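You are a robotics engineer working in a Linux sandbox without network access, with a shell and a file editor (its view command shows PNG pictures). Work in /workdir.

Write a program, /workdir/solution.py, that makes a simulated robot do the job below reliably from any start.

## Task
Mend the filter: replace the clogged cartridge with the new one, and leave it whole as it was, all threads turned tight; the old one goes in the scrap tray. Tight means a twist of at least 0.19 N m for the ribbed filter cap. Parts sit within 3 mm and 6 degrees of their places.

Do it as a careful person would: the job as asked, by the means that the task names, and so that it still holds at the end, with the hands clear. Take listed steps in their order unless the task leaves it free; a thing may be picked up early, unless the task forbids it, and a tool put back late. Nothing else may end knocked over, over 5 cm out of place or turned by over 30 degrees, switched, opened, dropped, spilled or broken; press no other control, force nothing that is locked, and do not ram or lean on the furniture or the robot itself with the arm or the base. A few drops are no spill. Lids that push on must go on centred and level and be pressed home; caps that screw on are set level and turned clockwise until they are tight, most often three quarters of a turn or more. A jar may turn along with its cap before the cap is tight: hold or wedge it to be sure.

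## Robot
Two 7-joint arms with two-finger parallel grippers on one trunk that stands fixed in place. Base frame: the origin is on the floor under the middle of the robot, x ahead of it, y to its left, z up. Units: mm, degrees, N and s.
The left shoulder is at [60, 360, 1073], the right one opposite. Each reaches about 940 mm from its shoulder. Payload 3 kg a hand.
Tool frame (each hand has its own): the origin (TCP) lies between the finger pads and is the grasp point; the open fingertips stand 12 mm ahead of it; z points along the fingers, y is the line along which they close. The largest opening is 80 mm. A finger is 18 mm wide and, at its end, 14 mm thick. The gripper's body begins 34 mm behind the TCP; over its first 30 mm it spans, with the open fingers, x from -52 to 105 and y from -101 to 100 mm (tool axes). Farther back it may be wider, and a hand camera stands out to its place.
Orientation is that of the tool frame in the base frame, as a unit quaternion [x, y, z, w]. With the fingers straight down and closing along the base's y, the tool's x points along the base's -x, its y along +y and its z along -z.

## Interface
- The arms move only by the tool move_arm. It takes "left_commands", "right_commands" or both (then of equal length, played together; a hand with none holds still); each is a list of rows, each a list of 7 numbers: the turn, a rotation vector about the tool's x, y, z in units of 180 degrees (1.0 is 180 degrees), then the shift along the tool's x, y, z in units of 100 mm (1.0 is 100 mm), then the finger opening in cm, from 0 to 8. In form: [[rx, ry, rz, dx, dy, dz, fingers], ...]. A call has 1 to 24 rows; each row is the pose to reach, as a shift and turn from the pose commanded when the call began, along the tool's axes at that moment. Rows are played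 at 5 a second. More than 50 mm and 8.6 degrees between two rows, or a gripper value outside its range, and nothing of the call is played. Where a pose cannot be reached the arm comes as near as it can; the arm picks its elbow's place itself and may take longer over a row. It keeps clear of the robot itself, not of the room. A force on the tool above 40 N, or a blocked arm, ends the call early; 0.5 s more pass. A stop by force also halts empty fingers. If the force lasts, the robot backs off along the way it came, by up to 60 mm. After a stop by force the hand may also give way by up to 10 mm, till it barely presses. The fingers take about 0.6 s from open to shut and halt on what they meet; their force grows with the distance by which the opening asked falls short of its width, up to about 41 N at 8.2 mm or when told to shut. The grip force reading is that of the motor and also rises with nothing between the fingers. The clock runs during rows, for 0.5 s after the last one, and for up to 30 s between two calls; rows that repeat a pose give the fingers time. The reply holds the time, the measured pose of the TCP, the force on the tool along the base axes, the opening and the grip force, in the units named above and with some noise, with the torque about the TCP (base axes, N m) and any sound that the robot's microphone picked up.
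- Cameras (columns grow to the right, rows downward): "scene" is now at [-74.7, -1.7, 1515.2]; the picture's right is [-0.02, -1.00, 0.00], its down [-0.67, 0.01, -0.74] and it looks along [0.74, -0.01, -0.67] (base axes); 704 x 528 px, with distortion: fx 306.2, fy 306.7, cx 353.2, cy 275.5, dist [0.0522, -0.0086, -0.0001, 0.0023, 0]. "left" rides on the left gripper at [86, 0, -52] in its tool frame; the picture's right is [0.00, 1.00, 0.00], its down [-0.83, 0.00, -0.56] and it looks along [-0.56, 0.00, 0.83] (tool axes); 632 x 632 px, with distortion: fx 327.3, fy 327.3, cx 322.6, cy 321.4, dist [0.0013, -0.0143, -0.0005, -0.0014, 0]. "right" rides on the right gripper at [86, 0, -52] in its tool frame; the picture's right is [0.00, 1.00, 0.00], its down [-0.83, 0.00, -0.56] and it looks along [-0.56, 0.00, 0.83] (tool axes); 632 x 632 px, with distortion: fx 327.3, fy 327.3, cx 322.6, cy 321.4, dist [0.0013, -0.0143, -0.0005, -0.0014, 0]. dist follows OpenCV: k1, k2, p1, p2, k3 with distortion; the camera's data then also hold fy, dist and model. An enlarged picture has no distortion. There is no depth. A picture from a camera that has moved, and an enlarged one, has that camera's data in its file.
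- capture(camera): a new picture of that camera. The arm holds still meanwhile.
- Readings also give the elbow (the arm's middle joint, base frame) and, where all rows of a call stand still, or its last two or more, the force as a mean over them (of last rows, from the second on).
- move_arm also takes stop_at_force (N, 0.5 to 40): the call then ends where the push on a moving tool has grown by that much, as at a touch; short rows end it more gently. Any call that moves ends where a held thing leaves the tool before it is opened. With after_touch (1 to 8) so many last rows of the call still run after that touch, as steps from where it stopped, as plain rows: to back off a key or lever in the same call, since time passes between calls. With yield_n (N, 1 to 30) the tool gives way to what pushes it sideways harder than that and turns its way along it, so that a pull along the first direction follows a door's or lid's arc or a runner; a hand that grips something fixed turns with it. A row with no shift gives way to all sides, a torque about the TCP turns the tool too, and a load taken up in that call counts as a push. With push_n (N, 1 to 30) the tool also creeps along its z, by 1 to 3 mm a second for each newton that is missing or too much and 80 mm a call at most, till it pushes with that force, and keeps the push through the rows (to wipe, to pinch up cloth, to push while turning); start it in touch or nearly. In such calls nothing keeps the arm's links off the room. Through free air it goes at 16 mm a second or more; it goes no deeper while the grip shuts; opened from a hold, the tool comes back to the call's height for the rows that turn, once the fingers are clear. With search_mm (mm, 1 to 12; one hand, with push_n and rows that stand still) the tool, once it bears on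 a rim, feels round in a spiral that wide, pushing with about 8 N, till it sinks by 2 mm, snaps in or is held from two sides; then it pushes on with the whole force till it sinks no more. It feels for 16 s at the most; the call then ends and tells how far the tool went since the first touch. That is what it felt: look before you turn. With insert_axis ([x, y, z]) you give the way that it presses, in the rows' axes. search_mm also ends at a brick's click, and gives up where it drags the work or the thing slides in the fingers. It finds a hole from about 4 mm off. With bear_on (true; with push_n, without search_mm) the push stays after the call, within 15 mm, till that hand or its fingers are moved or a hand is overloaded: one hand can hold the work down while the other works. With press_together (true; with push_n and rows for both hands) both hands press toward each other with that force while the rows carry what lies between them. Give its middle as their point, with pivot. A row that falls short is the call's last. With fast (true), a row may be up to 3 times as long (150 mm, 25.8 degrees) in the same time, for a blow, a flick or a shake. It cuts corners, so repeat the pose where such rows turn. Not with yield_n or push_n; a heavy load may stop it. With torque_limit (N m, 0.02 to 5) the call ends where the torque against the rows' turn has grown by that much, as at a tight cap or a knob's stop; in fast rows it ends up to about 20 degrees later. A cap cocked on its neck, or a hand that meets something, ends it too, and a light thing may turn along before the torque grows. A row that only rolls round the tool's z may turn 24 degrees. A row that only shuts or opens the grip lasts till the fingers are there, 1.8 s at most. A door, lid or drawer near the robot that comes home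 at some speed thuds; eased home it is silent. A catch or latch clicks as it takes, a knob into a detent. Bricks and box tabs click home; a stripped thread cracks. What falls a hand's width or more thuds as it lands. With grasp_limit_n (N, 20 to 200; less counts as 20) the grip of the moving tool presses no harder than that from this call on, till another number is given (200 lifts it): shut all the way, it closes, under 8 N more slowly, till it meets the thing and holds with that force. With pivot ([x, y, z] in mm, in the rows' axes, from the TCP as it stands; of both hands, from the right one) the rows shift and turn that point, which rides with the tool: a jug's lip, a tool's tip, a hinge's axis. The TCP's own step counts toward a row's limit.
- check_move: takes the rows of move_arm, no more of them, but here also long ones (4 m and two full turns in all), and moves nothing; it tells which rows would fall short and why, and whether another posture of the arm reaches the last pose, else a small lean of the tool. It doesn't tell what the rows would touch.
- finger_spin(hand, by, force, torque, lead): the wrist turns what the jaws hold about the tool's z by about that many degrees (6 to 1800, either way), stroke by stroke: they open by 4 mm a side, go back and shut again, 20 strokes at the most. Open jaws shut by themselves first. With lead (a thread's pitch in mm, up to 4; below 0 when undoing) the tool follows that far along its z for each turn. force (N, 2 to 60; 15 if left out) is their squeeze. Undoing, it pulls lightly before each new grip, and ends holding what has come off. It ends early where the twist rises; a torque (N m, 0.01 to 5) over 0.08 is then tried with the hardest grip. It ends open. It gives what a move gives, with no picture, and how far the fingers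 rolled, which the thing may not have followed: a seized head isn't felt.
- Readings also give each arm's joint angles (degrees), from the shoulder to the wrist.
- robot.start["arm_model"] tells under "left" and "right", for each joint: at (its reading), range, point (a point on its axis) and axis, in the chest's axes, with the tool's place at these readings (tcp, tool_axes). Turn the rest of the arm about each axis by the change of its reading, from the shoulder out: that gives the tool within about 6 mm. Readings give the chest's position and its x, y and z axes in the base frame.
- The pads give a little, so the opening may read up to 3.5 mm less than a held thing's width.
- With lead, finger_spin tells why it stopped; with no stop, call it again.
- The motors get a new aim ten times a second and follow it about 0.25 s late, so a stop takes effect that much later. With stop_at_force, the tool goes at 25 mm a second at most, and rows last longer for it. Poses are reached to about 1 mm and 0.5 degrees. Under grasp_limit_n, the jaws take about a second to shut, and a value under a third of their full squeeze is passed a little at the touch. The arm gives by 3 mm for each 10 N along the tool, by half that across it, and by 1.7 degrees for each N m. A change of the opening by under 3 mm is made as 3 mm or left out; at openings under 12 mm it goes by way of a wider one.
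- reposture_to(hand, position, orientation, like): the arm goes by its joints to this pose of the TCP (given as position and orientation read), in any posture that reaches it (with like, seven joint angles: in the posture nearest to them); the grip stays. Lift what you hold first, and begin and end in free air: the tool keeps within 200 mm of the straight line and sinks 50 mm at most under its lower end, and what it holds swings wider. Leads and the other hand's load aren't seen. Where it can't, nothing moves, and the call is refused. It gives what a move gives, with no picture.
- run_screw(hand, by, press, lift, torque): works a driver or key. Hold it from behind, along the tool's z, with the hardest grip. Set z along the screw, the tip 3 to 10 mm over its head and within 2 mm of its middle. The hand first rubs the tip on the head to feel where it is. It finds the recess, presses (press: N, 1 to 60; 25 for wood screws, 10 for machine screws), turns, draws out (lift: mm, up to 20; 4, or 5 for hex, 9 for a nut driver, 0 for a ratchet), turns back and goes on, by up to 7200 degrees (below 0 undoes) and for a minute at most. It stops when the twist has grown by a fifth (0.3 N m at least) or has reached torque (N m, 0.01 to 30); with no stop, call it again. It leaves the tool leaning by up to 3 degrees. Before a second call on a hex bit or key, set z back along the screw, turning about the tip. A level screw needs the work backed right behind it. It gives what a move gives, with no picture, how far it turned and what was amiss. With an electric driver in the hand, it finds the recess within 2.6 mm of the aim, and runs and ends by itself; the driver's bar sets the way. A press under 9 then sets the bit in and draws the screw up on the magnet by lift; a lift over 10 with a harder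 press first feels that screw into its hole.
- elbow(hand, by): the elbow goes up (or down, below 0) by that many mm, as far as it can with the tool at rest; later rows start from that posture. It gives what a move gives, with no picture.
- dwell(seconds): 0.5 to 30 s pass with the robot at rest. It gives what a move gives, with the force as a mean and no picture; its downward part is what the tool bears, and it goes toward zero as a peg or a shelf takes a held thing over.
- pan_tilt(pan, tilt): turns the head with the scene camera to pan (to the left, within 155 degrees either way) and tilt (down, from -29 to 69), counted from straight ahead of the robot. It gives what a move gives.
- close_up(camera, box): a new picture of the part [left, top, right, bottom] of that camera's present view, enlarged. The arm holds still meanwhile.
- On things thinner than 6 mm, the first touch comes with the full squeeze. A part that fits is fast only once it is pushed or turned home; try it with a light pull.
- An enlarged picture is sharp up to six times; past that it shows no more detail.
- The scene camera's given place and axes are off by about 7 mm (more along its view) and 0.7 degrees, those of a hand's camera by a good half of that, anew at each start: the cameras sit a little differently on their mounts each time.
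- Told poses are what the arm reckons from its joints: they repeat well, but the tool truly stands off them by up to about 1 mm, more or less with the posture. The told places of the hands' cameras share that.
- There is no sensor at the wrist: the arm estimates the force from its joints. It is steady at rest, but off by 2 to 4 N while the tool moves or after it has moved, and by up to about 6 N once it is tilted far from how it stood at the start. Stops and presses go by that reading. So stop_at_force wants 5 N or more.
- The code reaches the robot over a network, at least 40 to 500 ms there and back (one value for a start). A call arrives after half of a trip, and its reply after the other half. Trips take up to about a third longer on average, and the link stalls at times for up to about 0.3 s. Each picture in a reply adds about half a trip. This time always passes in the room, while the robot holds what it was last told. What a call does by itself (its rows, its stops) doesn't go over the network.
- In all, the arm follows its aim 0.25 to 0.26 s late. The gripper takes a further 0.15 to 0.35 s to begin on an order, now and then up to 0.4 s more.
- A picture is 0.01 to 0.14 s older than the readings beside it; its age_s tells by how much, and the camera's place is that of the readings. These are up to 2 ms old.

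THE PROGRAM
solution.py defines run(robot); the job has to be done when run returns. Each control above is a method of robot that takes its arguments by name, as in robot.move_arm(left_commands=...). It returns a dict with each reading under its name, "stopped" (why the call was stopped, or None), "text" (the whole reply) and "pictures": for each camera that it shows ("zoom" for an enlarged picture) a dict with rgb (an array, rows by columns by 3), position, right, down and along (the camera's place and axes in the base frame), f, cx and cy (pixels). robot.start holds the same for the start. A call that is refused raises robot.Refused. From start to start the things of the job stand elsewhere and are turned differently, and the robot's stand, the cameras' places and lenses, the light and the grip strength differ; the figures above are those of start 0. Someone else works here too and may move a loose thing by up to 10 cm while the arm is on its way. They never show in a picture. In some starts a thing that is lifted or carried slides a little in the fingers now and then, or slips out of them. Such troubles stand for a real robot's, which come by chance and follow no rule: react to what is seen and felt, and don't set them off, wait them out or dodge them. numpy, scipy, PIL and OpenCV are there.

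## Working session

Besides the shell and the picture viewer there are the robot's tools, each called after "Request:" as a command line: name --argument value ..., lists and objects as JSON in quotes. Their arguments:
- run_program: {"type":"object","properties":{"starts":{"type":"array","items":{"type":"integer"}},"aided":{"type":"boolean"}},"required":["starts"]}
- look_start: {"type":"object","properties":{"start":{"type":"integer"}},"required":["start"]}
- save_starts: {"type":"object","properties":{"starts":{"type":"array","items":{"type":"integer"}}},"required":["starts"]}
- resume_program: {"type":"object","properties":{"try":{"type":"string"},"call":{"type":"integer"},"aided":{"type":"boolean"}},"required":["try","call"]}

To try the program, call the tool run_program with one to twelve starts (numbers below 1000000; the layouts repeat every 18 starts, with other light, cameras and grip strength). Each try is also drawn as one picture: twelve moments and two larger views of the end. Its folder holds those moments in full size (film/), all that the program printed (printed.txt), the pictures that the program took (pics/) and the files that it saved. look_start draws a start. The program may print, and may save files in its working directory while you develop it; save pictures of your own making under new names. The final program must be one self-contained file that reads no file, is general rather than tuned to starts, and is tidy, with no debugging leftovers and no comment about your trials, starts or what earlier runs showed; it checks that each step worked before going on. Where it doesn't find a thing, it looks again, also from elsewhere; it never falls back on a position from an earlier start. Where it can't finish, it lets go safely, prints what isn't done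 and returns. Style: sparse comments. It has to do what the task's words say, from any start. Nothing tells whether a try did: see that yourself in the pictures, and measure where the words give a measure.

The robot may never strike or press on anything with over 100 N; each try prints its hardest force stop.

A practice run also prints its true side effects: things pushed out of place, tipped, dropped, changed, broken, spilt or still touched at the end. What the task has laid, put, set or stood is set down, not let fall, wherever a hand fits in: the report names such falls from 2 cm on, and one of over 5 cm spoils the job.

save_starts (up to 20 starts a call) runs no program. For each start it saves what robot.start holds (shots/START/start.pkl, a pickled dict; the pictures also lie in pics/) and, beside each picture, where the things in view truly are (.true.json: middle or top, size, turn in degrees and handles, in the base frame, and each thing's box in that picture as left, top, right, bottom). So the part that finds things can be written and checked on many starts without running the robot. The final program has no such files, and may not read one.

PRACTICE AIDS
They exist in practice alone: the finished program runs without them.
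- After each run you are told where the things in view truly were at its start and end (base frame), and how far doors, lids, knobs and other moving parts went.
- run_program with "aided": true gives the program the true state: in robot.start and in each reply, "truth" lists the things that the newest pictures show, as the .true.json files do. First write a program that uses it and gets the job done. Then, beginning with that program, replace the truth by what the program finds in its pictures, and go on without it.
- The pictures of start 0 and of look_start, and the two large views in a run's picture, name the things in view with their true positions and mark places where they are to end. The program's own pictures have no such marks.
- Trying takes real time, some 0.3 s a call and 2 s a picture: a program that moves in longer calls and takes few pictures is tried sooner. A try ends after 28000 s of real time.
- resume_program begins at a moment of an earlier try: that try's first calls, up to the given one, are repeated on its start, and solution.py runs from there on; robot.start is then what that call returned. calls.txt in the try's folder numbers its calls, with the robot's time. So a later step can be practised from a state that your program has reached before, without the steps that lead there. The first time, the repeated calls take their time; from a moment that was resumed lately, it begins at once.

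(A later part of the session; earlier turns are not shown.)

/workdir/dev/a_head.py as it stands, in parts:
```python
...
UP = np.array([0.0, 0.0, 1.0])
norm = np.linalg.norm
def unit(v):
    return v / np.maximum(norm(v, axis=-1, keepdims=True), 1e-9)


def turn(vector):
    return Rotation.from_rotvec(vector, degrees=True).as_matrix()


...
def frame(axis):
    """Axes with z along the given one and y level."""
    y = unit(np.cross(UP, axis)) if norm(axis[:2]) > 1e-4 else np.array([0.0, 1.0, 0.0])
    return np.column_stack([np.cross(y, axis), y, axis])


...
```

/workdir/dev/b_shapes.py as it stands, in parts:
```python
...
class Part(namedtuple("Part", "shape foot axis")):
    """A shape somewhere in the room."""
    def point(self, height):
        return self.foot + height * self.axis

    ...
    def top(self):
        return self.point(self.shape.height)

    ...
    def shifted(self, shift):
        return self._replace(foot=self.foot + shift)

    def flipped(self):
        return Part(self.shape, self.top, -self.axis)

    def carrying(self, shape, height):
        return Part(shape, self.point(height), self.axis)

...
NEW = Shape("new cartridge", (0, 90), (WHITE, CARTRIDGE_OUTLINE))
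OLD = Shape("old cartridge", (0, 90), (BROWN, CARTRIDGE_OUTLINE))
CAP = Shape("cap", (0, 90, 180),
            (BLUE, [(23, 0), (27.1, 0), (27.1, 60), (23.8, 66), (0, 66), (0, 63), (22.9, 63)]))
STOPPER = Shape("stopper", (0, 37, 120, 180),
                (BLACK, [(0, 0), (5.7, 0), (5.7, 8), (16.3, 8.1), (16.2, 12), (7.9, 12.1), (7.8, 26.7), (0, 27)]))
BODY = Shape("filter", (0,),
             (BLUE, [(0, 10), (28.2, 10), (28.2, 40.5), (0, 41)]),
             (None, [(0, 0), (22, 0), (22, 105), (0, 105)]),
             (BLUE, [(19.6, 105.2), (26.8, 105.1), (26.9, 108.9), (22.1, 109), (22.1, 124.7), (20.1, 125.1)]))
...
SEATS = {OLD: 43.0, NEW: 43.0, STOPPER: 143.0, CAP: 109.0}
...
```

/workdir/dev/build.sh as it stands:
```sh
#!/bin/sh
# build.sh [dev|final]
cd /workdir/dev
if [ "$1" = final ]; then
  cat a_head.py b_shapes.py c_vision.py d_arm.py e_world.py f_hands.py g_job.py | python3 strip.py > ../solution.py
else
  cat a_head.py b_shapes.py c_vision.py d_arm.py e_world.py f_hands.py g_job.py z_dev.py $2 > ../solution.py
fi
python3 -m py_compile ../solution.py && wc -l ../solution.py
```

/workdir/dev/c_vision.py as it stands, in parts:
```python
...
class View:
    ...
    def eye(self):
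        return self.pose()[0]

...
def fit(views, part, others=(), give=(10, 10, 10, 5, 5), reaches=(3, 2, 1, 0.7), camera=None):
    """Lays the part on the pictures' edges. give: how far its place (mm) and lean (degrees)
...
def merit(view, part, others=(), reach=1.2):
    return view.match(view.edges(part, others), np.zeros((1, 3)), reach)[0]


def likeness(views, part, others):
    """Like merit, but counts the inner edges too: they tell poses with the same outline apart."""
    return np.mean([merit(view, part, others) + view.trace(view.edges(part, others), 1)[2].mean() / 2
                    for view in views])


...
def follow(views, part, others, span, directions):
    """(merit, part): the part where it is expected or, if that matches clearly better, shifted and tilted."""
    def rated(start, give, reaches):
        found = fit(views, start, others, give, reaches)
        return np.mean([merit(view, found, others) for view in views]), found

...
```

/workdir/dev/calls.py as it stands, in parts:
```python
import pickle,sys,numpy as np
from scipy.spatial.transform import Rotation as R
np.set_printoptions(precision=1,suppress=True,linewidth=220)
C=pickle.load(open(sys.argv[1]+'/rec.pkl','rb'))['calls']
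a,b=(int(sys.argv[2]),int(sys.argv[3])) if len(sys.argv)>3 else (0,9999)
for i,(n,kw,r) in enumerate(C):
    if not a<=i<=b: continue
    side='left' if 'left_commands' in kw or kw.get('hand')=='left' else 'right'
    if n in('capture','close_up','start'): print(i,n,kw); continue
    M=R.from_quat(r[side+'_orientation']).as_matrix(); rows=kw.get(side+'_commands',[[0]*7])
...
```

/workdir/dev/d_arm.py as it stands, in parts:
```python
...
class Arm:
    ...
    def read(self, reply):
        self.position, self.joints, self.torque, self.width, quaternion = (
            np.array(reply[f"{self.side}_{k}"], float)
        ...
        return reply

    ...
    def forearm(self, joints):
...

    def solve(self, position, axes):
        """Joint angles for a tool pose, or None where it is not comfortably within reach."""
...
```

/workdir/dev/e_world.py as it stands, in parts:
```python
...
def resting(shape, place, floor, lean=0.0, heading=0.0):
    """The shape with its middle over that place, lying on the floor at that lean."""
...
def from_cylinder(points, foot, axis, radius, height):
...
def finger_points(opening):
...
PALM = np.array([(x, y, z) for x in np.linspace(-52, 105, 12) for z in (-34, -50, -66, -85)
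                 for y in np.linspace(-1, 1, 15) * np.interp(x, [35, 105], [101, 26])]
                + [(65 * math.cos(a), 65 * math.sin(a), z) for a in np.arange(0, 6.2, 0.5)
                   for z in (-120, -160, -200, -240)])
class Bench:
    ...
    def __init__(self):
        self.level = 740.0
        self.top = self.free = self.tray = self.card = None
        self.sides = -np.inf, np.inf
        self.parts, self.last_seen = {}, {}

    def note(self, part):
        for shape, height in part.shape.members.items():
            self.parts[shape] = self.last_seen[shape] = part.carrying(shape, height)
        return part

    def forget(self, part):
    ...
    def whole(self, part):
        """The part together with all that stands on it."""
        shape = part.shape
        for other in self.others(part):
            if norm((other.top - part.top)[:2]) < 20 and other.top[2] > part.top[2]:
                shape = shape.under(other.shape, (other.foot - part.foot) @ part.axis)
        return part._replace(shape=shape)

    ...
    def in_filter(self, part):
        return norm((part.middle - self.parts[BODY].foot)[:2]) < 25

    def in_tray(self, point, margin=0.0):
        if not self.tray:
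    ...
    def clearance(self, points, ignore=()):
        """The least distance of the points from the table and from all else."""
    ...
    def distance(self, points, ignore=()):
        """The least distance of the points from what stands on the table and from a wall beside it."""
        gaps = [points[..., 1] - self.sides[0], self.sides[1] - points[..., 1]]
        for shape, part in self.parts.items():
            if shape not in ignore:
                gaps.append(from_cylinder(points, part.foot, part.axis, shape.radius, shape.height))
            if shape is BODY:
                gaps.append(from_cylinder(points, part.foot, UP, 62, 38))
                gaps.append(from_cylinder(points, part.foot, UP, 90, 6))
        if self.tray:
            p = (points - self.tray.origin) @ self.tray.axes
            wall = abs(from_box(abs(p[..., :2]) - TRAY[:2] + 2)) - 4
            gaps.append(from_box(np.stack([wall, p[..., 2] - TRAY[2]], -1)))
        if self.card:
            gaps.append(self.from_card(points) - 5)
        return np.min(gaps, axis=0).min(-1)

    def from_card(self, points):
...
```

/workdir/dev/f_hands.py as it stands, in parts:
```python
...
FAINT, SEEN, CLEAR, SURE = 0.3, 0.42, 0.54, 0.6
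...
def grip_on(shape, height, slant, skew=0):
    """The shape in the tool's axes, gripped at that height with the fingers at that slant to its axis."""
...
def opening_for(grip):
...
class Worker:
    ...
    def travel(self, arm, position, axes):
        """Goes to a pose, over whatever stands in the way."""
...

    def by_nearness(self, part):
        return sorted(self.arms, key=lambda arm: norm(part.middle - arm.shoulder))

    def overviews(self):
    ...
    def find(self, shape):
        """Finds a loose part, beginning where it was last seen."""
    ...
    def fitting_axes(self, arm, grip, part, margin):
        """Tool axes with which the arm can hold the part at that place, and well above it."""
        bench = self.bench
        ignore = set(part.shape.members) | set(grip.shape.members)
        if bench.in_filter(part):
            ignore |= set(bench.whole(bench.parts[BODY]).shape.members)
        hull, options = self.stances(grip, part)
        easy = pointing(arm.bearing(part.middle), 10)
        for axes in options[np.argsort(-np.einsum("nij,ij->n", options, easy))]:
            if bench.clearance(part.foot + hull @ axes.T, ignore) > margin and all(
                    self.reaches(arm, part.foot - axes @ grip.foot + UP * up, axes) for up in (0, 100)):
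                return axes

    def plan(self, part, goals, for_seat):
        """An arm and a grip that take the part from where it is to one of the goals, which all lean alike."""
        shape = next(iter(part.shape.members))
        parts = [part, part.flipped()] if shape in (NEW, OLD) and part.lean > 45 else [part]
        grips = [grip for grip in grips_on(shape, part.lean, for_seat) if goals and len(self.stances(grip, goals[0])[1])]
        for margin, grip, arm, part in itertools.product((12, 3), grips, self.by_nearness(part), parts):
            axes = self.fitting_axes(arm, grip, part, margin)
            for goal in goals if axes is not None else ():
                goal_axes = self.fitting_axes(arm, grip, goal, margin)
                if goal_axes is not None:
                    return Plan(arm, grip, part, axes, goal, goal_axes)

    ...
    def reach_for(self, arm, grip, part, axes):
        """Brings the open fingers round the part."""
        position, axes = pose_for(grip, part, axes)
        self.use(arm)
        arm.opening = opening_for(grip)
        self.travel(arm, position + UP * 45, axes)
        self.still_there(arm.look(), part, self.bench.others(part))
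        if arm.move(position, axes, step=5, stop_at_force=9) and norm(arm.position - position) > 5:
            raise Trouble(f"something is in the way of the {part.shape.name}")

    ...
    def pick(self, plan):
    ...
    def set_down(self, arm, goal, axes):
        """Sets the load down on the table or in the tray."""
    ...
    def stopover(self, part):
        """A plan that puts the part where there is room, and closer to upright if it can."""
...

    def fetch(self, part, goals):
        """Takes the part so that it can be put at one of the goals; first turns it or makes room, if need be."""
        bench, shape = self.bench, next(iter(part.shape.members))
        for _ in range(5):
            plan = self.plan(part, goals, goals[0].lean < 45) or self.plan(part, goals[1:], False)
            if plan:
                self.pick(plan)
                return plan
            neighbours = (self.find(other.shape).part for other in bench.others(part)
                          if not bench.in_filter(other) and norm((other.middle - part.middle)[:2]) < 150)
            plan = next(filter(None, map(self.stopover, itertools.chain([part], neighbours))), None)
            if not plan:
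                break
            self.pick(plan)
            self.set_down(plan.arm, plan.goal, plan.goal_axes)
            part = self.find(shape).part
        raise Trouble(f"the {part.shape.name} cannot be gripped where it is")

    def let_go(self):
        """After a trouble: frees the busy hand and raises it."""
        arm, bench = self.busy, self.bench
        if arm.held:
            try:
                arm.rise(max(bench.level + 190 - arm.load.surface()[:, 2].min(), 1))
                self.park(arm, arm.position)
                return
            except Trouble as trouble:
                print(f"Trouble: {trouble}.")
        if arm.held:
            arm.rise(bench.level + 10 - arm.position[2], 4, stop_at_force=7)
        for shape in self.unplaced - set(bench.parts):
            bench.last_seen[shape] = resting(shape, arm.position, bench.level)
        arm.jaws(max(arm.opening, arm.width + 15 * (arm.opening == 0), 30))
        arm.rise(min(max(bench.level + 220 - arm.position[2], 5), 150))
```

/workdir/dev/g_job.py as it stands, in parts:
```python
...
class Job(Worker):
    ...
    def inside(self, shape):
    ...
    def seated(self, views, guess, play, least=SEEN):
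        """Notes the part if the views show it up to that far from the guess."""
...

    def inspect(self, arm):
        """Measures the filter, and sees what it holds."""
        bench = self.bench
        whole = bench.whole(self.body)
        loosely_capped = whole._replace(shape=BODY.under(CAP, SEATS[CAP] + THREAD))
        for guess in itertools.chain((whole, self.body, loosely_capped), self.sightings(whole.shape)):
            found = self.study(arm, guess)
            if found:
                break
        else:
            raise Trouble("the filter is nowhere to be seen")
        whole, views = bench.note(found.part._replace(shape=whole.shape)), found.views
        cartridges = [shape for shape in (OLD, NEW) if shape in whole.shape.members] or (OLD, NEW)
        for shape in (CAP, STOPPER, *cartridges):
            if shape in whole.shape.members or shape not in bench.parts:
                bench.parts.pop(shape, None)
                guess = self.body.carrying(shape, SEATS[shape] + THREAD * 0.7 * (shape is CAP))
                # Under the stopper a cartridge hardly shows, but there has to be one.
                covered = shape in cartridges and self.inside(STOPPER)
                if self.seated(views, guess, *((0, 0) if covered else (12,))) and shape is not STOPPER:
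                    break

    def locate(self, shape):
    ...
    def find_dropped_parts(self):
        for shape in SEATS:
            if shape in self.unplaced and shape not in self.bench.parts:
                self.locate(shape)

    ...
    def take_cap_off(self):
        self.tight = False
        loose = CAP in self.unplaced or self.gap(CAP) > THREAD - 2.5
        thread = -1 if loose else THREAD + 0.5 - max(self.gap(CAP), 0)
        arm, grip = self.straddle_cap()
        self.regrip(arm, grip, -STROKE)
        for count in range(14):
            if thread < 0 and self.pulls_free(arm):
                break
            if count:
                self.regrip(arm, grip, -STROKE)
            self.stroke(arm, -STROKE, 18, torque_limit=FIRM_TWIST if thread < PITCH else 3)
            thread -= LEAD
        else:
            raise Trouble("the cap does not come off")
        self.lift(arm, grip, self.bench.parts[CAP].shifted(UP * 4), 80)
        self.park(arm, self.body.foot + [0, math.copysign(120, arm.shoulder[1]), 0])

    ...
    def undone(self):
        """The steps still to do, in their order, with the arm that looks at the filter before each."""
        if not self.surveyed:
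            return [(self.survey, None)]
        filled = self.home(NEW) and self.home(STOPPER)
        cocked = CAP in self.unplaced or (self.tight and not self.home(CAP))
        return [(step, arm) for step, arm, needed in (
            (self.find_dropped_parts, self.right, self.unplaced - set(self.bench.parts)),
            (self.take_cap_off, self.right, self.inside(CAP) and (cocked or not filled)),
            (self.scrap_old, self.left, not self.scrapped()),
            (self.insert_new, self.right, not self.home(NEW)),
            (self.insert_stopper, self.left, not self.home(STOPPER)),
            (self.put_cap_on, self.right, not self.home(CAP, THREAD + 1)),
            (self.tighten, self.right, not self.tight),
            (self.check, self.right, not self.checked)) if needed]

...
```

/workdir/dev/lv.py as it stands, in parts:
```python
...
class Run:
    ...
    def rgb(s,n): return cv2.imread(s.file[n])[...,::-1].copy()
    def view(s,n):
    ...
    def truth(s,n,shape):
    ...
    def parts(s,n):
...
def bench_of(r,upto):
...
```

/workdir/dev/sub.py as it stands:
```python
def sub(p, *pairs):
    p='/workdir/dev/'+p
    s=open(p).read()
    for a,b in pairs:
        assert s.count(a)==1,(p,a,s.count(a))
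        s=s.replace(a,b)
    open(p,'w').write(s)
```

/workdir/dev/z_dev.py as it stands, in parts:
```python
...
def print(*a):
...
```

View /tmp/m.png

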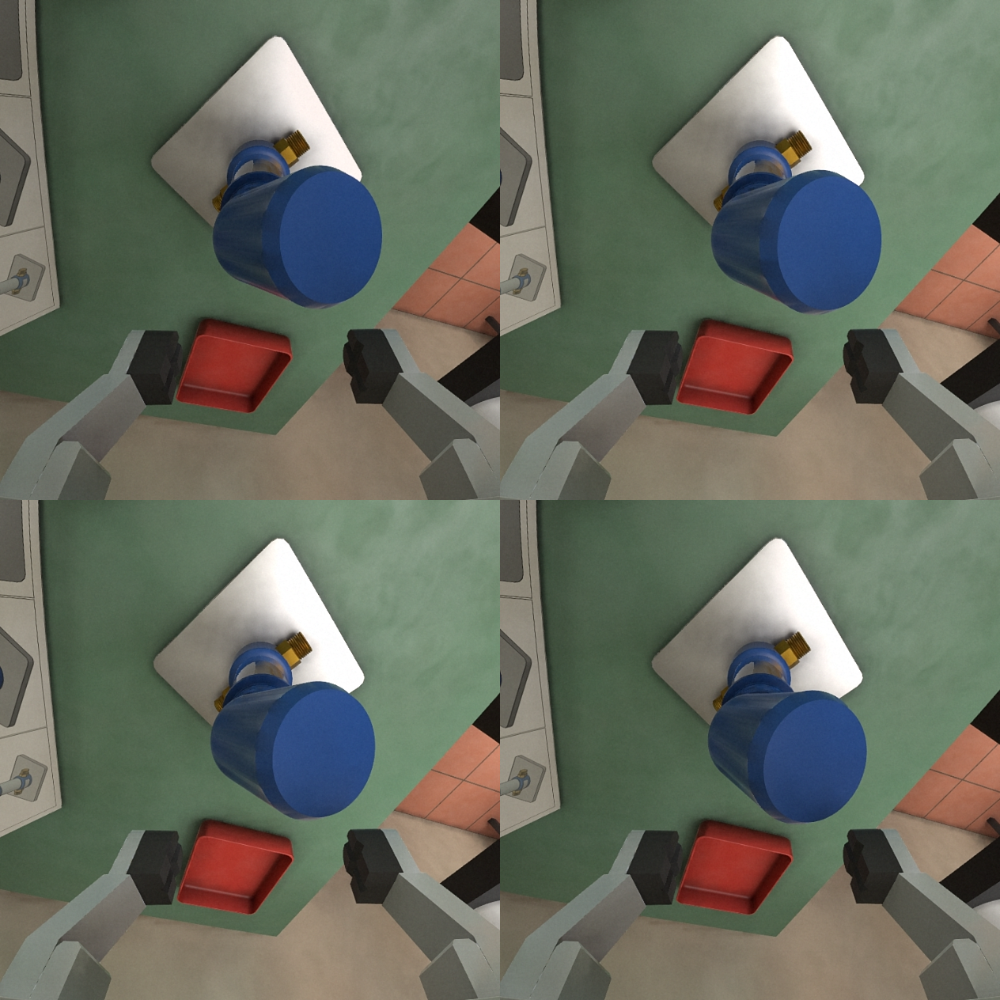

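```bash
cd /workdir && python3 dev/calls.py runs/021_start206 107 122 | cut -c1-200; python3 dev/calls.py runs/021_start210 109 116 | cut -c1-200; grep -n -B3 -A8 "cap has moved" runs/021_start206/log.txt | cut -c1-150; grep -h "SLID" runs/021_*/log.txt
```

```text
107 move_ r 13 [-0.1 -0.   0.   0.2 -0.  44.8 54.9] {'stop_a': 9} -> [659.1 -13.9 882.3] yaw 31.7 tilt 0 w 54.9 F [1.2, 1.0, 0.4] Tz 0.06 [21 37 10 93 -8 49  3] 
108 move_ r 2 [0. 0. 0. 0. 0. 0. 0.] {'grasp_': 200} -> [659.1 -13.7 882.5] yaw 31.7 tilt 0 w 33.6 F [0.8, 1.5, 0.4] Tz 0.0 [20 37 10 93 -8 49  3] 
109 move_ r 10 [  0.    0.    0.   -0.1   0.  -12.    0. ] {'stop_a': 10} -> [659.2 -14.  893.6] yaw 31.7 tilt 0 w 33.6 F [1.1, 0.6, -1.3] Tz -0.22 [20 36 10 93 -8 50  3] 
110 move_ r 11 [   0.    -0.     0.    -0.5    0.5 -104.     0. ]  -> [659.6 -14.5 997.6] yaw 31.7 tilt 0 w 33.6 F [0.5, 0.6, 0.0] Tz -0.19 [20 29 11 88 -6 62  1] 
111 move_ r 21 [  0.3   0.3 -13.4 -86.2 218.7  21.9   0. ]  -> [618.8 210.4 978.7] yaw 44.6 tilt 0 w 33.6 F [-0.1, 0.5, -1.1] Tz -0.12 [ 42  68  12  23 -11  88   3] 
112 move_ r 6 [ -0.   -0.    0.   -0.1   0.4 -49.8   0. ]  -> [618.4 209.9 988.9] yaw 44.5 tilt 0 w 33.6 F [-1.0, 1.3, -1.3] Tz -0.1 [ 42  65  12  27 -10  87   3] 
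113 move_ r 24 [ 0.   0.   0.   0.4 -0.2 72.   0. ] {'stop_a': 7} -> [617.5 209.9 916.8] yaw 44.5 tilt 0 w 33.6 F [-0.4, 0.9, 0.2] Tz -0.05 [ 40  62  12  44 -11  74   4] 
114 move_ r 24 [-0.  -0.  -0.   0.2 -0.2 72.   0. ] {'stop_a': 7} -> [617.7 209.7 844.7] yaw 44.5 tilt 0 w 33.6 F [-0.2, 0.6, -1.7] Tz 0.03 [ 40  67  11  45 -11  67   4] 
115 move_ r 24 [-0.  -0.1 -0.   0.  -0.3 72.   0. ] {'stop_a': 7} -> [617.9 210.3 843.4] yaw 44.5 tilt 0 w 33.6 F [0.3, 0.8, -1.2] Tz -0.01 [ 40  67  11  45 -11  67   4] stopped in row 4 (right hand):
116 move_ r 2 [ 0.   0.   0.   0.   0.   0.  48.6]  -> [618.1 209.5 843.1] yaw 44.5 tilt 0 w 48.7 F [0.4, 0.8, -1.3] Tz -0.03 [ 40  67  11  45 -11  67   4] 
117 move_ r 12 [   0.     0.     0.    -0.2   -0.1 -118.1   48.6]  -> [617.9 209.7 961.3] yaw 44.5 tilt 0 w 48.7 F [0.4, 0.4, -1.0] Tz -0.31 [ 40  61  12  38 -10  80   4] 
118 move_ r 16 [  -0.1    0.1  -65.6  127.7 -187.7   40.1   48.6]  -> [658.3 -14.1 920.6] yaw 110.1 tilt 0 w 48.7 F [-0.3, 0.0, -0.7] Tz 0.03 [ 11  36  22  92 -16  54 -70] 
119 capture {'camera': 'right'}
120 move_ r 18 [  0.    0.1  79.9  -1.8   1.6 -14.6  48.6]  -> [656.4 -12.7 935.1] yaw 30.5 tilt 0 w 48.7 F [0.2, 0.4, -1.0] Tz -0.18 [22 33  9 92 -6 55  3] 
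121 capture {'camera': 'right'}
122 move_ r 18 [   0.1    0.    30.3  162.  -284.4 -185.    48.6]  -> [ 659.4 -340.1 1119.8] yaw -0.1 tilt 0 w 48.7 F [-0.6, -0.2, -0.2] Tz -0.21 [  4   7  -2 101   0  70   1] 
109 move_ r 10 [  0.    0.    0.    0.1   0.  -12.    0. ] {'stop_a': 10} -> [ 688.2 -166.3  894.1] yaw 15.4 tilt 0 w 33.7 F [-0.1, -0.2, -0.3] Tz -0.03 [ 11  31   6 101  -4  47   4] 
110 move_ r 11 [   0.     0.     0.     0.6    0.3 -104.1    0. ]  -> [ 688.4 -166.4  998. ] yaw 15.4 tilt 0 w 33.7 F [-0.3, 1.8, 0.3] Tz 0.05 [10 23  7 98 -3 59  3] 
111 move_ r 24 [  0.2  -0.2 -20.9 -26.  268.3  15.2   0. ]  -> [642.3  98.7 984.3] yaw 36.4 tilt 0 w 33.7 F [-0.1, 0.3, 1.5] Tz -0.05 [28 41 14 72 -9 68  6] 
112 move_ r 12 [  0.1  -0.   -8.7 -50.4 101.1   6.5   0. ]  -> [621.7 209.9 978.8] yaw 45.2 tilt 1 w 33.7 F [0.2, 0.7, 1.1] Tz 0.09 [ 36  69  35  25 -33  88   5] 
113 move_ r 4 [ 0.   0.2  0.1 -0.4 -0.2 10.4  0. ]  -> [621.7 209.9 978.6] yaw 45.2 tilt 1 w 33.7 F [0.2, 0.7, 1.2] Tz 0.09 [ 36  69  35  25 -33  88   5] 
114 move_ r 6 [  0.    0.    0.   -0.4   0.  -50.    0. ]  -> [620.8 208.6 989. ] yaw 45.2 tilt 1 w 33.7 F [0.6, -0.4, 0.8] Tz 0.06 [ 36  67  34  27 -31  88   6] 
115 move_ r 24 [ 0.   0.   0.   0.7 -0.2 72.   0. ] {'stop_a': 7} -> [620.4 208.4 917. ] yaw 45.2 tilt 1 w 33.7 F [0.8, -0.1, 1.3] Tz 0.34 [ 33  64  28  43 -26  75   7] 
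116 move_ r 24 [-0.  -0.   0.   0.6 -0.2 72.   0. ] {'stop_a': 7} -> [620.7 207.7 845.2] yaw 45.2 tilt 1 w 33.7 F [0.7, -0.5, 1.3] Tz 0.1 [ 33  69  26  45 -26  69   8] 
93-227  581s first   cap [ 581. -181.  775.] 0* err [-0.3 -0.5  1.6] 0* [0.8]
94-229  587s study   cap [ 581. -180.  775.] 0* err [-0.3 -0.4  1.6] 0* [0.79 0.8 ]
95-231  590s there   cap [ 581. -180.  775.] 0* err [-77.9 -15.3   1.6] 0* [0.03 0.4  0.12 0.01]
96:Trouble: the cap has moved.
97-235  600s first   filter++ [657. -13. 804.] 0* err [-0.3  0.3  2.5] 0* [0.68]
98-237  605s study   filter++ [657. -13. 805.] 0* err [-0.3  0.4  2.5] 0* [0.67 0.68]
99-237  605s seated  stopper [657. -12. 897.] 0* err [-0.  -0.3  1.2] 0* [ 0.8   0.14  0.26 -1.25]
100-237  605s seated  new car [656. -13. 840.] 1* err [-0.6 -0.6  3.1] 0* [ 0.53 -0.96 -0.39  1.04]
101-237  605s PUT_CAP_ON 
102-239  611s first   cap [ 658. -165.  775.] 0* err [-0.8  0.3  1.6] 0* [0.   0.8  0.79 0.5  0.48]
103-241  614s first   cap [ 659. -165.  775.] 0* err [ 0.1 -0.5  2.3] 0* [0.8]
104-243  620s study   cap [ 659. -165.  775.] 0* err [-0.  -0.3  1.8] 0* [0.79 0.8 ]
```

```bash
cd /workdir/dev && python3 - <<'E'
exec(open('sub.py').read())
sub('e_world.py',
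("""        self.parts, self.last_seen = {}, {}
""","""        self.parts, self.last_seen, self.missing = {}, {}, set()
"""),
("""            self.parts[shape] = self.last_seen[shape] = part.carrying(shape, height)
""","""            self.parts[shape] = self.last_seen[shape] = part.carrying(shape, height)
            self.missing.discard(shape)
"""),
("""            if norm((other.top - part.top)[:2]) < 20 and other.top[2] > part.top[2]:
""","""            if norm((other.middle - part.top)[:2]) < 28 and other.foot[2] > part.foot[2] + 20 and (
                    other.top[2] > part.top[2]):
"""),
("""                gaps.append(from_cylinder(points, part.foot, UP, 90, 6))
""","""                gaps.append(from_cylinder(points, part.foot, UP, 90, 6))
            # A missing part may hang on the filter.
            if shape is BODY and self.missing:
                gaps.append(from_cylinder(points, part.top, UP, 62, 95))
"""),
("[:2]) < 25\n\n    def in_tray","[:2]) < 28\n\n    def in_tray"))
sub('f_hands.py',
("""    def by_nearness(self, part):
        return sorted(self.arms, key=lambda arm: norm(part.middle - arm.shoulder))
""","""    def by_nearness(self, *parts):
        return sorted(self.arms, key=lambda arm: max(norm(part.middle - arm.shoulder) for part in parts))
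"""),
("""        ignore = set(part.shape.members) | set(grip.shape.members)
        if bench.in_filter(part):
            ignore |= set(bench.whole(bench.parts[BODY]).shape.members)
""","""        ignore, above = set(part.shape.members) | set(grip.shape.members), 140
        if bench.in_filter(part):
            ignore, above = ignore | set(bench.whole(bench.parts[BODY]).shape.members), 100
"""),
("for up in (0, 100)):","for up in (0, above)):"),
("itertools.product((12, 3), grips, self.by_nearness(part), parts):","itertools.product((12, 3), grips, self.by_nearness(part, *goals[:1]), parts):"),
("""        self.travel(arm, position + UP * 45, axes)
""","""        self.travel(arm, position + 45 * unit(UP - axes[2, 1] * axes[:, 1]), axes)
"""),
("""            self.pick(plan)
            self.set_down(plan.arm, plan.goal, plan.goal_axes)
            part = self.find(shape).part
""","""            self.carry_out(plan)
            part = self.find(shape).part
"""),
("""    def fetch(self, part, goals):""","""    def carry_out(self, plan):
        self.pick(plan)
        self.set_down(plan.arm, plan.goal, plan.goal_axes)

    def fetch(self, part, goals):"""),
("""        for shape in self.unplaced - set(bench.parts):
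            bench.last_seen""","""        bench.missing = self.unplaced - set(bench.parts)
        for shape in bench.missing:
            bench.last_seen"""))
sub('g_job.py',
("""    def inspect(self, arm):""","""    def cocked_cap(self, views):
        \"\"\"Notes the cap if it hangs askew on the filter.\"\"\"
        others = self.bench.others(Part(CAP, None, None))
        guesses = [Part(CAP, self.body.point(SEATS[CAP] + 30), turn(UP * heading) @ turn([0, lean, 0]) @ UP)
                   for lean in (15, 35) for heading in range(0, 360, 45)]
        score, cap = max((follow(views, guess, others, 10, np.eye(3)) for guess in guesses), key=lambda f: f[0])
        log("cocked", cap, score, *views)
        if score > SURE:
            return self.bench.note(cap)

    def inspect(self, arm):"""),
("""                if self.seated(views, guess, *((0, 0) if covered else (12,))) and shape is not STOPPER:
                    break
""","""                seen = self.seated(views, guess, *((0, 0) if covered else (12,)))
                if shape is CAP and CAP in self.unplaced:
                    seen = seen or self.cocked_cap(views)
                if seen and shape is not STOPPER:
                    break
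"""),
("""        self.tight = False
        loose =""","""        self.tight = False
        plan = self.bench.parts[CAP].lean > 10 and self.stopover(self.bench.parts[CAP])
        if plan:
            return self.carry_out(plan)
        loose ="""),
("""            if shape in self.unplaced and shape not in self.bench.parts:
""","""            if shape in self.bench.missing:
"""),
("self.unplaced - set(self.bench.parts)),","self.bench.missing),"))
E
cat > /tmp/a6.py <<'E'
exec(open('/workdir/dev/lv.py').read())
for f in ('f_hands','g_job'): exec(open(f'/workdir/dev/{f}.py').read())
import types
def log(t,p,v,*a): print(t,p and (p.middle,p.lean),v)
r=Run('/workdir/runs/021_start208'); job=Job(types.SimpleNamespace(start=r.calls[0][2])); job.bench=b=bench_of(r,0)
body=b.note(resting(BODY,np.array([738.,26.5]),741)); b.note(body.carrying(OLD,43)); b.note(body.carrying(STOPPER,143)); b.note(resting(NEW,np.array([886.,-87]),741))
for ns in ((97,99),(101,103)):
    views=[r.view(n) for n in ns]; t=time.time(); b.parts.pop(CAP,None)
    cap=job.cocked_cap(views); print(time.time()-t,r.truth(ns[1],CAP))
print(cap.foot,cap.axis,job.inside(CAP)); p=job.stopover(cap); print(p.arm.side,p.grip[1:],p.axes.T,p.goal[1:],p.goal_axes.T)
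E
python3 /tmp/a6.py
```

```text
cocked (array([734.  ,  16.18, 905.15]), 33.81836004316361) 0.6790383312252019
8.802424430847168 {'name': 'ribbed filter cap', 'centre': [733.0, 17.0, 903.0], 'size': [54.0, 54.0, 66.0], 'yaw': -3.0, 'tilt': 32, 'foot_top_z': [855.0, 951.0]}
cocked (array([724.87,  12.1 , 903.53]), 15.766068984672108) 0.5178369512597212
8.259662866592407 {'name': 'ribbed filter cap', 'centre': [729.0, 17.0, 904.0], 'size': [54.0, 54.0, 66.0], 'yaw': -5.0, 'tilt': 34, 'foot_top_z': [855.0, 953.0]}Traceback (most recent call last):
  File "/tmp/a6.py", line 10, in <module>
    print(cap.foot,cap.axis,job.inside(CAP)); p=job.stopover(cap); print(p.arm.side,p.grip[1:],p.axes.T,p.goal[1:],p.goal_axes.T)
          ^^^^^^^^
AttributeError: 'NoneType' object has no attribute 'foot'
```

```bash
cd /workdir/dev && python3 - <<'E'
exec(open('sub.py').read())
sub('g_job.py',
("""        guesses = [Part(CAP, self.body.point(SEATS[CAP] + 30), turn(UP * heading) @ turn([0, lean, 0]) @ UP)
                   for lean in (15, 35) for heading in range(0, 360, 45)]
        score, cap = max((follow(views, guess, others, 10, np.eye(3)) for guess in guesses), key=lambda f: f[0])
        log("cocked", cap, score, *views)
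        if score > SURE:
""","""        guesses = (Part(CAP, self.body.point(height), turn(UP * heading) @ turn([0, lean, 0]) @ UP)
                   for height, lean, heading in itertools.product((135, 155), (15, 35), range(0, 360, 30)))
        caps = (fit(views, guess, others, (8, 8, 8, 12, 12), (9, 6, 4, 2, 1)) for guess in guesses)
        cap = max(caps, key=lambda cap: mean_merit(views, cap, others))
        log("cocked", cap, mean_merit(views, cap, others), *views)
        if mean_merit(views, cap, others) > SURE:
"""))
sub('c_vision.py',
('''def likeness(''','''def mean_merit(views, part, others):
    return np.mean([merit(view, part, others) for view in views])


def likeness('''),
("return np.mean([merit(view, found, others) for view in views]), found","return mean_merit(views, found, others), found"))
E
sed -i 's/for ns in ((97,99),(101,103)):/for ns in ((101,103),(97,99)):/' /tmp/a6.py; python3 /tmp/a6.py
```

```text
cocked (array([731.78,  17.35, 903.54]), 35.73528402404298) 0.485824054479599
7.438946962356567 {'name': 'ribbed filter cap', 'centre': [729.0, 17.0, 904.0], 'size': [54.0, 54.0, 66.0], 'yaw': -5.0, 'tilt': 34, 'foot_top_z': [855.0, 953.0]}
cocked (array([732.9 ,  17.64, 904.27]), 32.02738173227627) 0.7405281445206447
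7.86208438873291 {'name': 'ribbed filter cap', 'centre': [733.0, 17.0, 903.0], 'size': [54.0, 54.0, 66.0], 'yaw': -3.0, 'tilt': 32, 'foot_top_z': [855.0, 951.0]}
[741.79  32.71 876.29] [-0.27 -0.46  0.85] True
right (array([-0., -0., 50.]), array([ 0.,  0., -1.])) [[-0.8  -0.38 -0.46]
 [-0.53  0.81  0.27]
 [ 0.27  0.46 -0.85]] (array([ 610., -150.,  741.]), array([0., 0., 1.])) [[-0.97 -0.26  0.  ]
 [-0.26  0.97  0.  ]
 [ 0.    0.   -1.  ]]
```

```bash
cd /workdir && dev/build.sh dev
```

```text
1512 ../solution.py
```

Request:
run_program --starts '[208,206,112,115,106,108]' --aided true

```text
start 208: the program ran to its end; ended at 552 s after 247 calls; force stops 0; side effects: none; picture: runs/022_start208/film.png
truly, at the start (base frame, mm): washer filter body middle [738.0, 26.0, 802.0], turned -122.0 degrees; cartridge middle [886.0, -87.0, 794.0], turned -103.0 degrees; ribbed filter cap middle [738.0, 26.0, 882.0], turned -122.0 degrees; clogged cartridge middle [738.0, 26.0, 837.0], turned -122.0 degrees; scrap tray top [670.0, 360.0, 744.0], turned -90.0 degrees; scrap tray middle [670.0, 360.0, 757.0], turned -90.0 degrees
truly, at the end (base frame, mm): washer filter body middle [738.0, 27.0, 802.0], turned -122.0 degrees; cartridge middle [917.0, -177.0, 757.0], turned -161.0 degrees; cartridge stopper middle [667.0, 364.0, 857.0], turned -99.0 degrees; ribbed filter cap middle [700.0, -150.0, 773.0], turned -139.0 degrees; clogged cartridge middle [667.0, 365.0, 798.0], turned -95.0 degrees; scrap tray top [670.0, 360.0, 744.0], turned -90.0 degrees; scrap tray middle [670.0, 360.0, 757.0], turned -90.0 degrees
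[103 226s]       stop: stopped in row 5 (left hand): the held thing left the tool; the commanded pose is now the measured one
[103 226s] Trouble: the old cartridge slipped out of the fingers.
[160 346s]       stop: stopped in row 7 (right hand): the held thing left the tool; the commanded pose is now the measured one
[160 346s] Trouble: the new cartridge slipped out of the fingers.
[192 423s] Trouble: the new cartridge cannot be gripped where it is.
[202 446s] Trouble: the new cartridge cannot be gripped where it is.
[212 470s] Trouble: the new cartridge cannot be gripped where it is.
[222 493s] Trouble: the new cartridge cannot be gripped where it is.
[232 516s] Trouble: the new cartridge cannot be gripped where it is.
[242 540s] Trouble: the new cartridge cannot be gripped where it is.
[247 552s] Not done: insert new, insert stopper, put cap on, tighten, check.
[247 552s] cpu 39 clock 551.5 MB 402

start 206: the program ran to its end; ended at 661 s after 264 calls; force stops 0; side effects: none; picture: runs/022_start206/film.png
truly, at the start (base frame, mm): washer filter body middle [657.0, -13.0, 802.0], turned -88.0 degrees; cartridge middle [680.0, -210.0, 794.0], turned 5.0 degrees; ribbed filter cap middle [657.0, -13.0, 882.0], turned -88.0 degrees; clogged cartridge middle [657.0, -13.0, 837.0], turned -88.0 degrees; scrap tray top [620.0, 210.0, 744.0], turned -90.0 degrees; scrap tray middle [620.0, 210.0, 757.0], turned -90.0 degrees
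truly, at the end (base frame, mm): washer filter body middle [657.0, -13.0, 802.0], turned -88.0 degrees; cartridge middle [657.0, -14.0, 837.0], turned 29.0 degrees; ribbed filter cap middle [657.0, -13.0, 882.0], turned -106.0 degrees; clogged cartridge middle [616.0, 218.0, 798.0], turned -75.0 degrees; scrap tray top [620.0, 210.0, 744.0], turned -90.0 degrees; scrap tray middle [620.0, 210.0, 757.0], turned -90.0 degrees
[264 661s] The filter is mended.
[264 661s] cpu 20 clock 661.1 MB 397

start 112: the program ran to its end; ended at 559 s after 263 calls; force stops 0; side effects: none; picture: runs/022_start112/film.png
truly, at the start (base frame, mm): washer filter body middle [751.0, 17.0, 802.0], turned -137.0 degrees; cartridge middle [592.0, -7.0, 794.0], turned -3.0 degrees; ribbed filter cap middle [751.0, 17.0, 882.0], turned -137.0 degrees; clogged cartridge middle [751.0, 17.0, 837.0], turned -137.0 degrees; scrap tray top [720.0, 310.0, 744.0], turned -90.0 degrees; scrap tray middle [720.0, 310.0, 757.0], turned -90.0 degrees
truly, at the end (base frame, mm): washer filter body middle [751.0, 17.0, 802.0], turned -137.0 degrees; cartridge middle [751.0, 16.0, 837.0], turned 9.0 degrees; ribbed filter cap middle [751.0, 17.0, 882.0], turned -135.0 degrees; clogged cartridge middle [710.0, 318.0, 798.0], turned -106.0 degrees; scrap tray top [720.0, 310.0, 744.0], turned -90.0 degrees
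[263 559s] The filter is mended.
[263 559s] cpu 20 clock 559.2 MB 398

start 115: the program ran to its end; ended at 586 s after 272 calls; force stops 0; side effects: none; picture: runs/022_start115/film.png
truly, at the start (base frame, mm): washer filter body middle [560.0, -1.0, 802.0], turned -71.0 degrees; cartridge middle [658.0, -366.0, 794.0], turned 113.0 degrees; ribbed filter cap middle [560.0, -1.0, 882.0], turned -71.0 degrees; clogged cartridge middle [560.0, -1.0, 837.0], turned -71.0 degrees; scrap tray top [570.0, 310.0, 744.0], turned -90.0 degrees; scrap tray middle [570.0, 310.0, 757.0], turned -90.0 degrees
truly, at the end (base frame, mm): washer filter body middle [560.0, -1.0, 802.0], turned -71.0 degrees; cartridge middle [561.0, 0.0, 837.0], turned 148.0 degrees; ribbed filter cap middle [560.0, -1.0, 882.0], turned -72.0 degrees; clogged cartridge middle [572.0, 318.0, 798.0], turned -38.0 degrees; scrap tray top [570.0, 310.0, 744.0], turned -90.0 degrees; scrap tray middle [570.0, 310.0, 757.0], turned -90.0 degrees
[272 586s] The filter is mended.
[272 586s] cpu 20 clock 586.0 MB 397

start 106: the program ran to its end; ended at 697 s after 267 calls; force stops 0; side effects: none; picture: runs/022_start106/film.png
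truly, at the start (base frame, mm): washer filter body middle [790.0, -137.0, 802.0], turned -141.0 degrees; cartridge middle [633.0, -98.0, 794.0], turned -146.0 degrees; ribbed filter cap middle [790.0, -137.0, 882.0], turned -141.0 degrees; clogged cartridge middle [790.0, -137.0, 837.0], turned -141.0 degrees; scrap tray top [720.0, 210.0, 744.0], turned -90.0 degrees; scrap tray middle [720.0, 210.0, 757.0], turned -90.0 degrees
truly, at the end (base frame, mm): washer filter body middle [790.0, -137.0, 802.0], turned -141.0 degrees; cartridge middle [790.0, -137.0, 837.0], turned -158.0 degrees; ribbed filter cap middle [790.0, -137.0, 882.0], turned -157.0 degrees; clogged cartridge middle [719.0, 218.0, 798.0], turned -120.0 degrees; scrap tray top [720.0, 210.0, 744.0], turned -90.0 degrees
[267 697s] The filter is mended.
[267 697s] cpu 20 clock 696.6 MB 398

start 108: the program ran to its end; ended at 641 s after 276 calls; force stops 0; side effects: none; picture: runs/022_start108/film.png
truly, at the start (base frame, mm): washer filter body middle [741.0, -124.0, 802.0], turned -112.0 degrees; cartridge middle [674.0, -344.0, 794.0], turned -13.0 degrees; ribbed filter cap middle [741.0, -124.0, 882.0], turned -112.0 degrees; clogged cartridge middle [741.0, -124.0, 837.0], turned -112.0 degrees; scrap tray top [670.0, 260.0, 744.0], turned -90.0 degrees; scrap tray middle [670.0, 260.0, 757.0], turned -90.0 degrees
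truly, at the end (base frame, mm): washer filter body middle [741.0, -125.0, 802.0], turned -112.0 degrees; cartridge middle [741.0, -125.0, 837.0], turned 10.0 degrees; cartridge stopper middle [741.0, -125.0, 896.0], turned -131.0 degrees; ribbed filter cap middle [741.0, -125.0, 882.0], turned 22.0 degrees; clogged cartridge middle [675.0, 270.0, 798.0], turned -96.0 degrees; scrap tray top [670.0, 260.0, 744.0], turned -90.0 degrees
[81 184s]       stop: stopped in row 8 (right hand): the held thing left the tool; the commanded pose is now the measured one
[81 184s] Trouble: the cap slipped out of the fingers.
[276 641s] The filter is mended.
[276 641s] cpu 34 clock 640.6 MB 402
```

```bash
cd /workdir && python3 dev/slip.py runs/022_* | cut -c1-200 | grep -v captu | awk '/^runs/{n=0} n++<7'; grep -h -A3 SLID runs/022_*/log.txt | cut -c1-140; cat > /tmp/a5.py <<'E'
exec(open('/workdir/dev/lv.py').read())
for f in ('f_hands','g_job'): exec(open(f'/workdir/dev/{f}.py').read())
import types
def log(*a): pass
for d,shape in (('022_start208',NEW),):
    r=Run('/workdir/runs/'+d); job=Job(types.SimpleNamespace(start=r.calls[0][2])); job.bench=b=bench_of(r,0)
    T={t['name']:np.array(t['centre']) for t in r.calls[0][2]['truth'] if 'centre' in t}
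    b.parts={}; body=b.note(resting(BODY,T['washer filter body'],741)); b.note(resting(CAP,np.array([700.,-150]),741))
    n=[l[1] for l in r.logged if l[0]=='study' and l[5][0][0]==shape.name][-1]
    part=b.note(r.parts(n)[-1][1]); print(part.middle,part.axis,'card',b.card.origin,b.card.axes[:,0],b.from_card(part.middle),body.foot)
    cv2.imwrite('/tmp/m.png',np.hstack([r.rgb(n),r.rgb(n-2)])[...,::-1])
    res=[]
    for arm in job.arms:
      for part_ in (part,part.flipped()):
        grips=[(s,h,k,up,grip_on(shape,h,s,k).shifted(np.array([0,0,up]))) for s in range(30,151,10) for h in (12,30,54,80,97) for k in (0,15,-15,30,-30) for up in (0,7)]
        for s,h,k,up,grip in grips:
            hull = np.vstack([PALM, finger_points(opening_for(grip))]) - grip.foot
            options = turn(np.arange(-180, 180, 5)[:, None] * part_.axis) @ frame(part_.axis) @ frame(grip.axis).T
            for axes in options[options[:,2,2]<-.4]:
                if axes[0,2]<0: continue
                c=b.clearance(part_.foot+hull@axes.T,{shape})
                if c>0:
                    q=arm.solve(part_.foot-axes@grip.foot,axes)
                    if q is not None: res.append((round(min(c,b.clearance(arm.forearm(q))-79),1),arm.side,s,h,k,up,round(c,1),axes[:,2].round(2)))
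    for k in (0,15,30):
      for x in sorted([x for x in res if abs(x[4])==k],key=lambda x:-x[0])[:4]: print('  ',x)
E
python3 /tmp/a5.py
```

```text
runs/022_start108
   78 move_ 176.8 5 [ 0.  0.  0.  0. -0. -4.  0.] [ 741. -124.  912.] 52.4  [] 
   79 move_ 179.5 10 [  0.   0.   0.   0.  -0. -12.   0.] [ 740. -124.  924.] 52.4  [] 
   80 move_ 181.7 8 [  0.   0.   0.   0.  -0. -68.   0.] [ 740. -124.  992.] 52.4  [('cartridge', [674.0, -344.0, 794.0], 0), ('ribbed fi', [740.0, -124.0, 976.0], 0)] 
   81 move_ 184.0 17 [  0.   0. -19. 138. 119.   7.   0.] [ 767. -218.  989.] 15.0 thud [('cartridge', [674.0, -344.0, 794.0], 0), ('ribbed fi', [738.0, -274.0, 768.0], 88)] stopped in row 8 (
   82 move_ 185.5 2 [ 0.  0.  0.  0.  0.  0. 30.] [ 767. -218.  988.] 29.9  [('cartridge', [674.0, -344.0, 794.0], 0), ('ribbed fi', [814.0, -387.0, 767.0], 90)] 
   83 move_ 187.0 4 [ 0.  0.  0. -0. -0. -5. 30.] [ 767. -218.  994.] 29.9  [('cartridge', [674.0, -344.0, 794.0], 0), ('ribbed fi', [847.0, -440.0, 767.0], 90)] 
runs/022_start208
   100 move_ 220.6 13 [-0.  0. -0. -0.  0. 45. 55.] [738.  26. 882.] 55.0  [] 
   101 move_ 222.0 2 [0. 0. 0. 0. 0. 0. 0.] [738.  27. 882.] 33.3  [] 
   102 move_ 224.6 10 [  0.   0.   0.   0.  -0. -12.   0.] [738.  27. 894.] 33.3  [('cartridge', [886.0, -87.0, 794.0], 0), ('ribbed fi', [700.0, -150.0, 773.0], 0)] 
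   103 move_ 226.0 11 [   0.    0.    0.    0.   -0. -103.    0.] [738.  27. 951.] 0.0  [('cartridge', [886.0, -87.0, 794.0], 0), ('ribbed fi', [700.0, -150.0, 773.0], 0)] stopped in row 5 (
   104 move_ 227.4 2 [ 0.  0.  0.  0.  0.  0. 30.] [738.  27. 951.] 30.0  [('cartridge', [886.0, -87.0, 794.0], 0), ('ribbed fi', [700.0, -150.0, 773.0], 0)] 
   105 move_ 228.8 4 [ 0.  0.  0. -0. -0. -9. 30.] [738.  27. 960.] 30.0  [('cartridge', [886.0, -87.0, 794.0], 0), ('ribbed fi', [700.0, -150.0, 773.0], 0)] 
runs/022_start208
   157 move_ 340.1 2 [0. 0. 0. 0. 0. 0. 0.] [885. -86. 840.] 33.5  [] 
   158 move_ 342.7 10 [  0.   0.   0.  -4.  -0. -11.   0.] [886. -87. 852.] 33.5  [] 
   159 move_ 344.1 4 [  0.   0.   0.  -6.   0. -17.   0.] [886. -86. 870.] 33.5  [('cartridge', [886.0, -86.0, 824.0], 0), ('ribbed fi', [700.0, -150.0, 773.0], 0)] 
   160 move_ 346.1 11 [   0.    0.    0.  -38.   -0. -103.    0.] [886. -86. 952.] 0.0  [('cartridge', [917.0, -177.0, 759.0], 92), ('ribbed fi', [700.0, -150.0, 773.0], 0)] stopped in row 7 (
   161 move_ 347.5 2 [ 0.  0.  0.  0.  0.  0. 30.] [886. -86. 952.] 30.0  [('cartridge', [917.0, -177.0, 757.0], 90), ('ribbed fi', [700.0, -150.0, 773.0], 0)] 
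   162 move_ 348.9 4 [ 0.  0.  0. -3. -0. -8. 30.] [886. -86. 960.] 30.0  [('cartridge', [917.0, -177.0, 757.0], 90), ('ribbed fi', [700.0, -150.0, 773.0], 0)] 
193  502s SLID    [53.9 53.2]
      stop: stopped in row 7 (right hand): the force on the tool changed by as much as was asked; the commanded pose now lies on the row's l
197  510s closed  53.9
202  524s held    cap [ 792. -137.  980.] 0* err [0.7 0.4 0.8] 0* [ 0.79  1.22 -0.05 -0.68]
--
189  405s SLID    [53.9 53.5]
193  412s closed  53.5
198  424s held    cap [751.  15. 981.] 0* err [-0.2 -0.2  0.9] 0* [ 0.8  -0.51 -0.8  -0.3 ]
200  426s held    cap [752.  17. 957.] 0* err [-0.1 -0.5  0.7] 0* [ 0.8  -0.02 -0.26  0.21]
--
137  287s SLID    [32.9 31.8]
      stop: stopped in row 6 (right hand): the force on the tool changed by as much as was asked; the commanded pose now lies on the row's l
141  293s closed  32.5
147  308s held    new car [561.  -1. 957.] 1* err [ 0.1 -0.3  0.4] 0* [ 0.77 -0.93 -0.36 -0.3 ]
[ 918.   -176.96  757.63] [-0.32  0.95  0.  ] card [946.  96. 741.] [1.   0.03 0.  ] 74.16470655778139 [738.  26. 741.]
```

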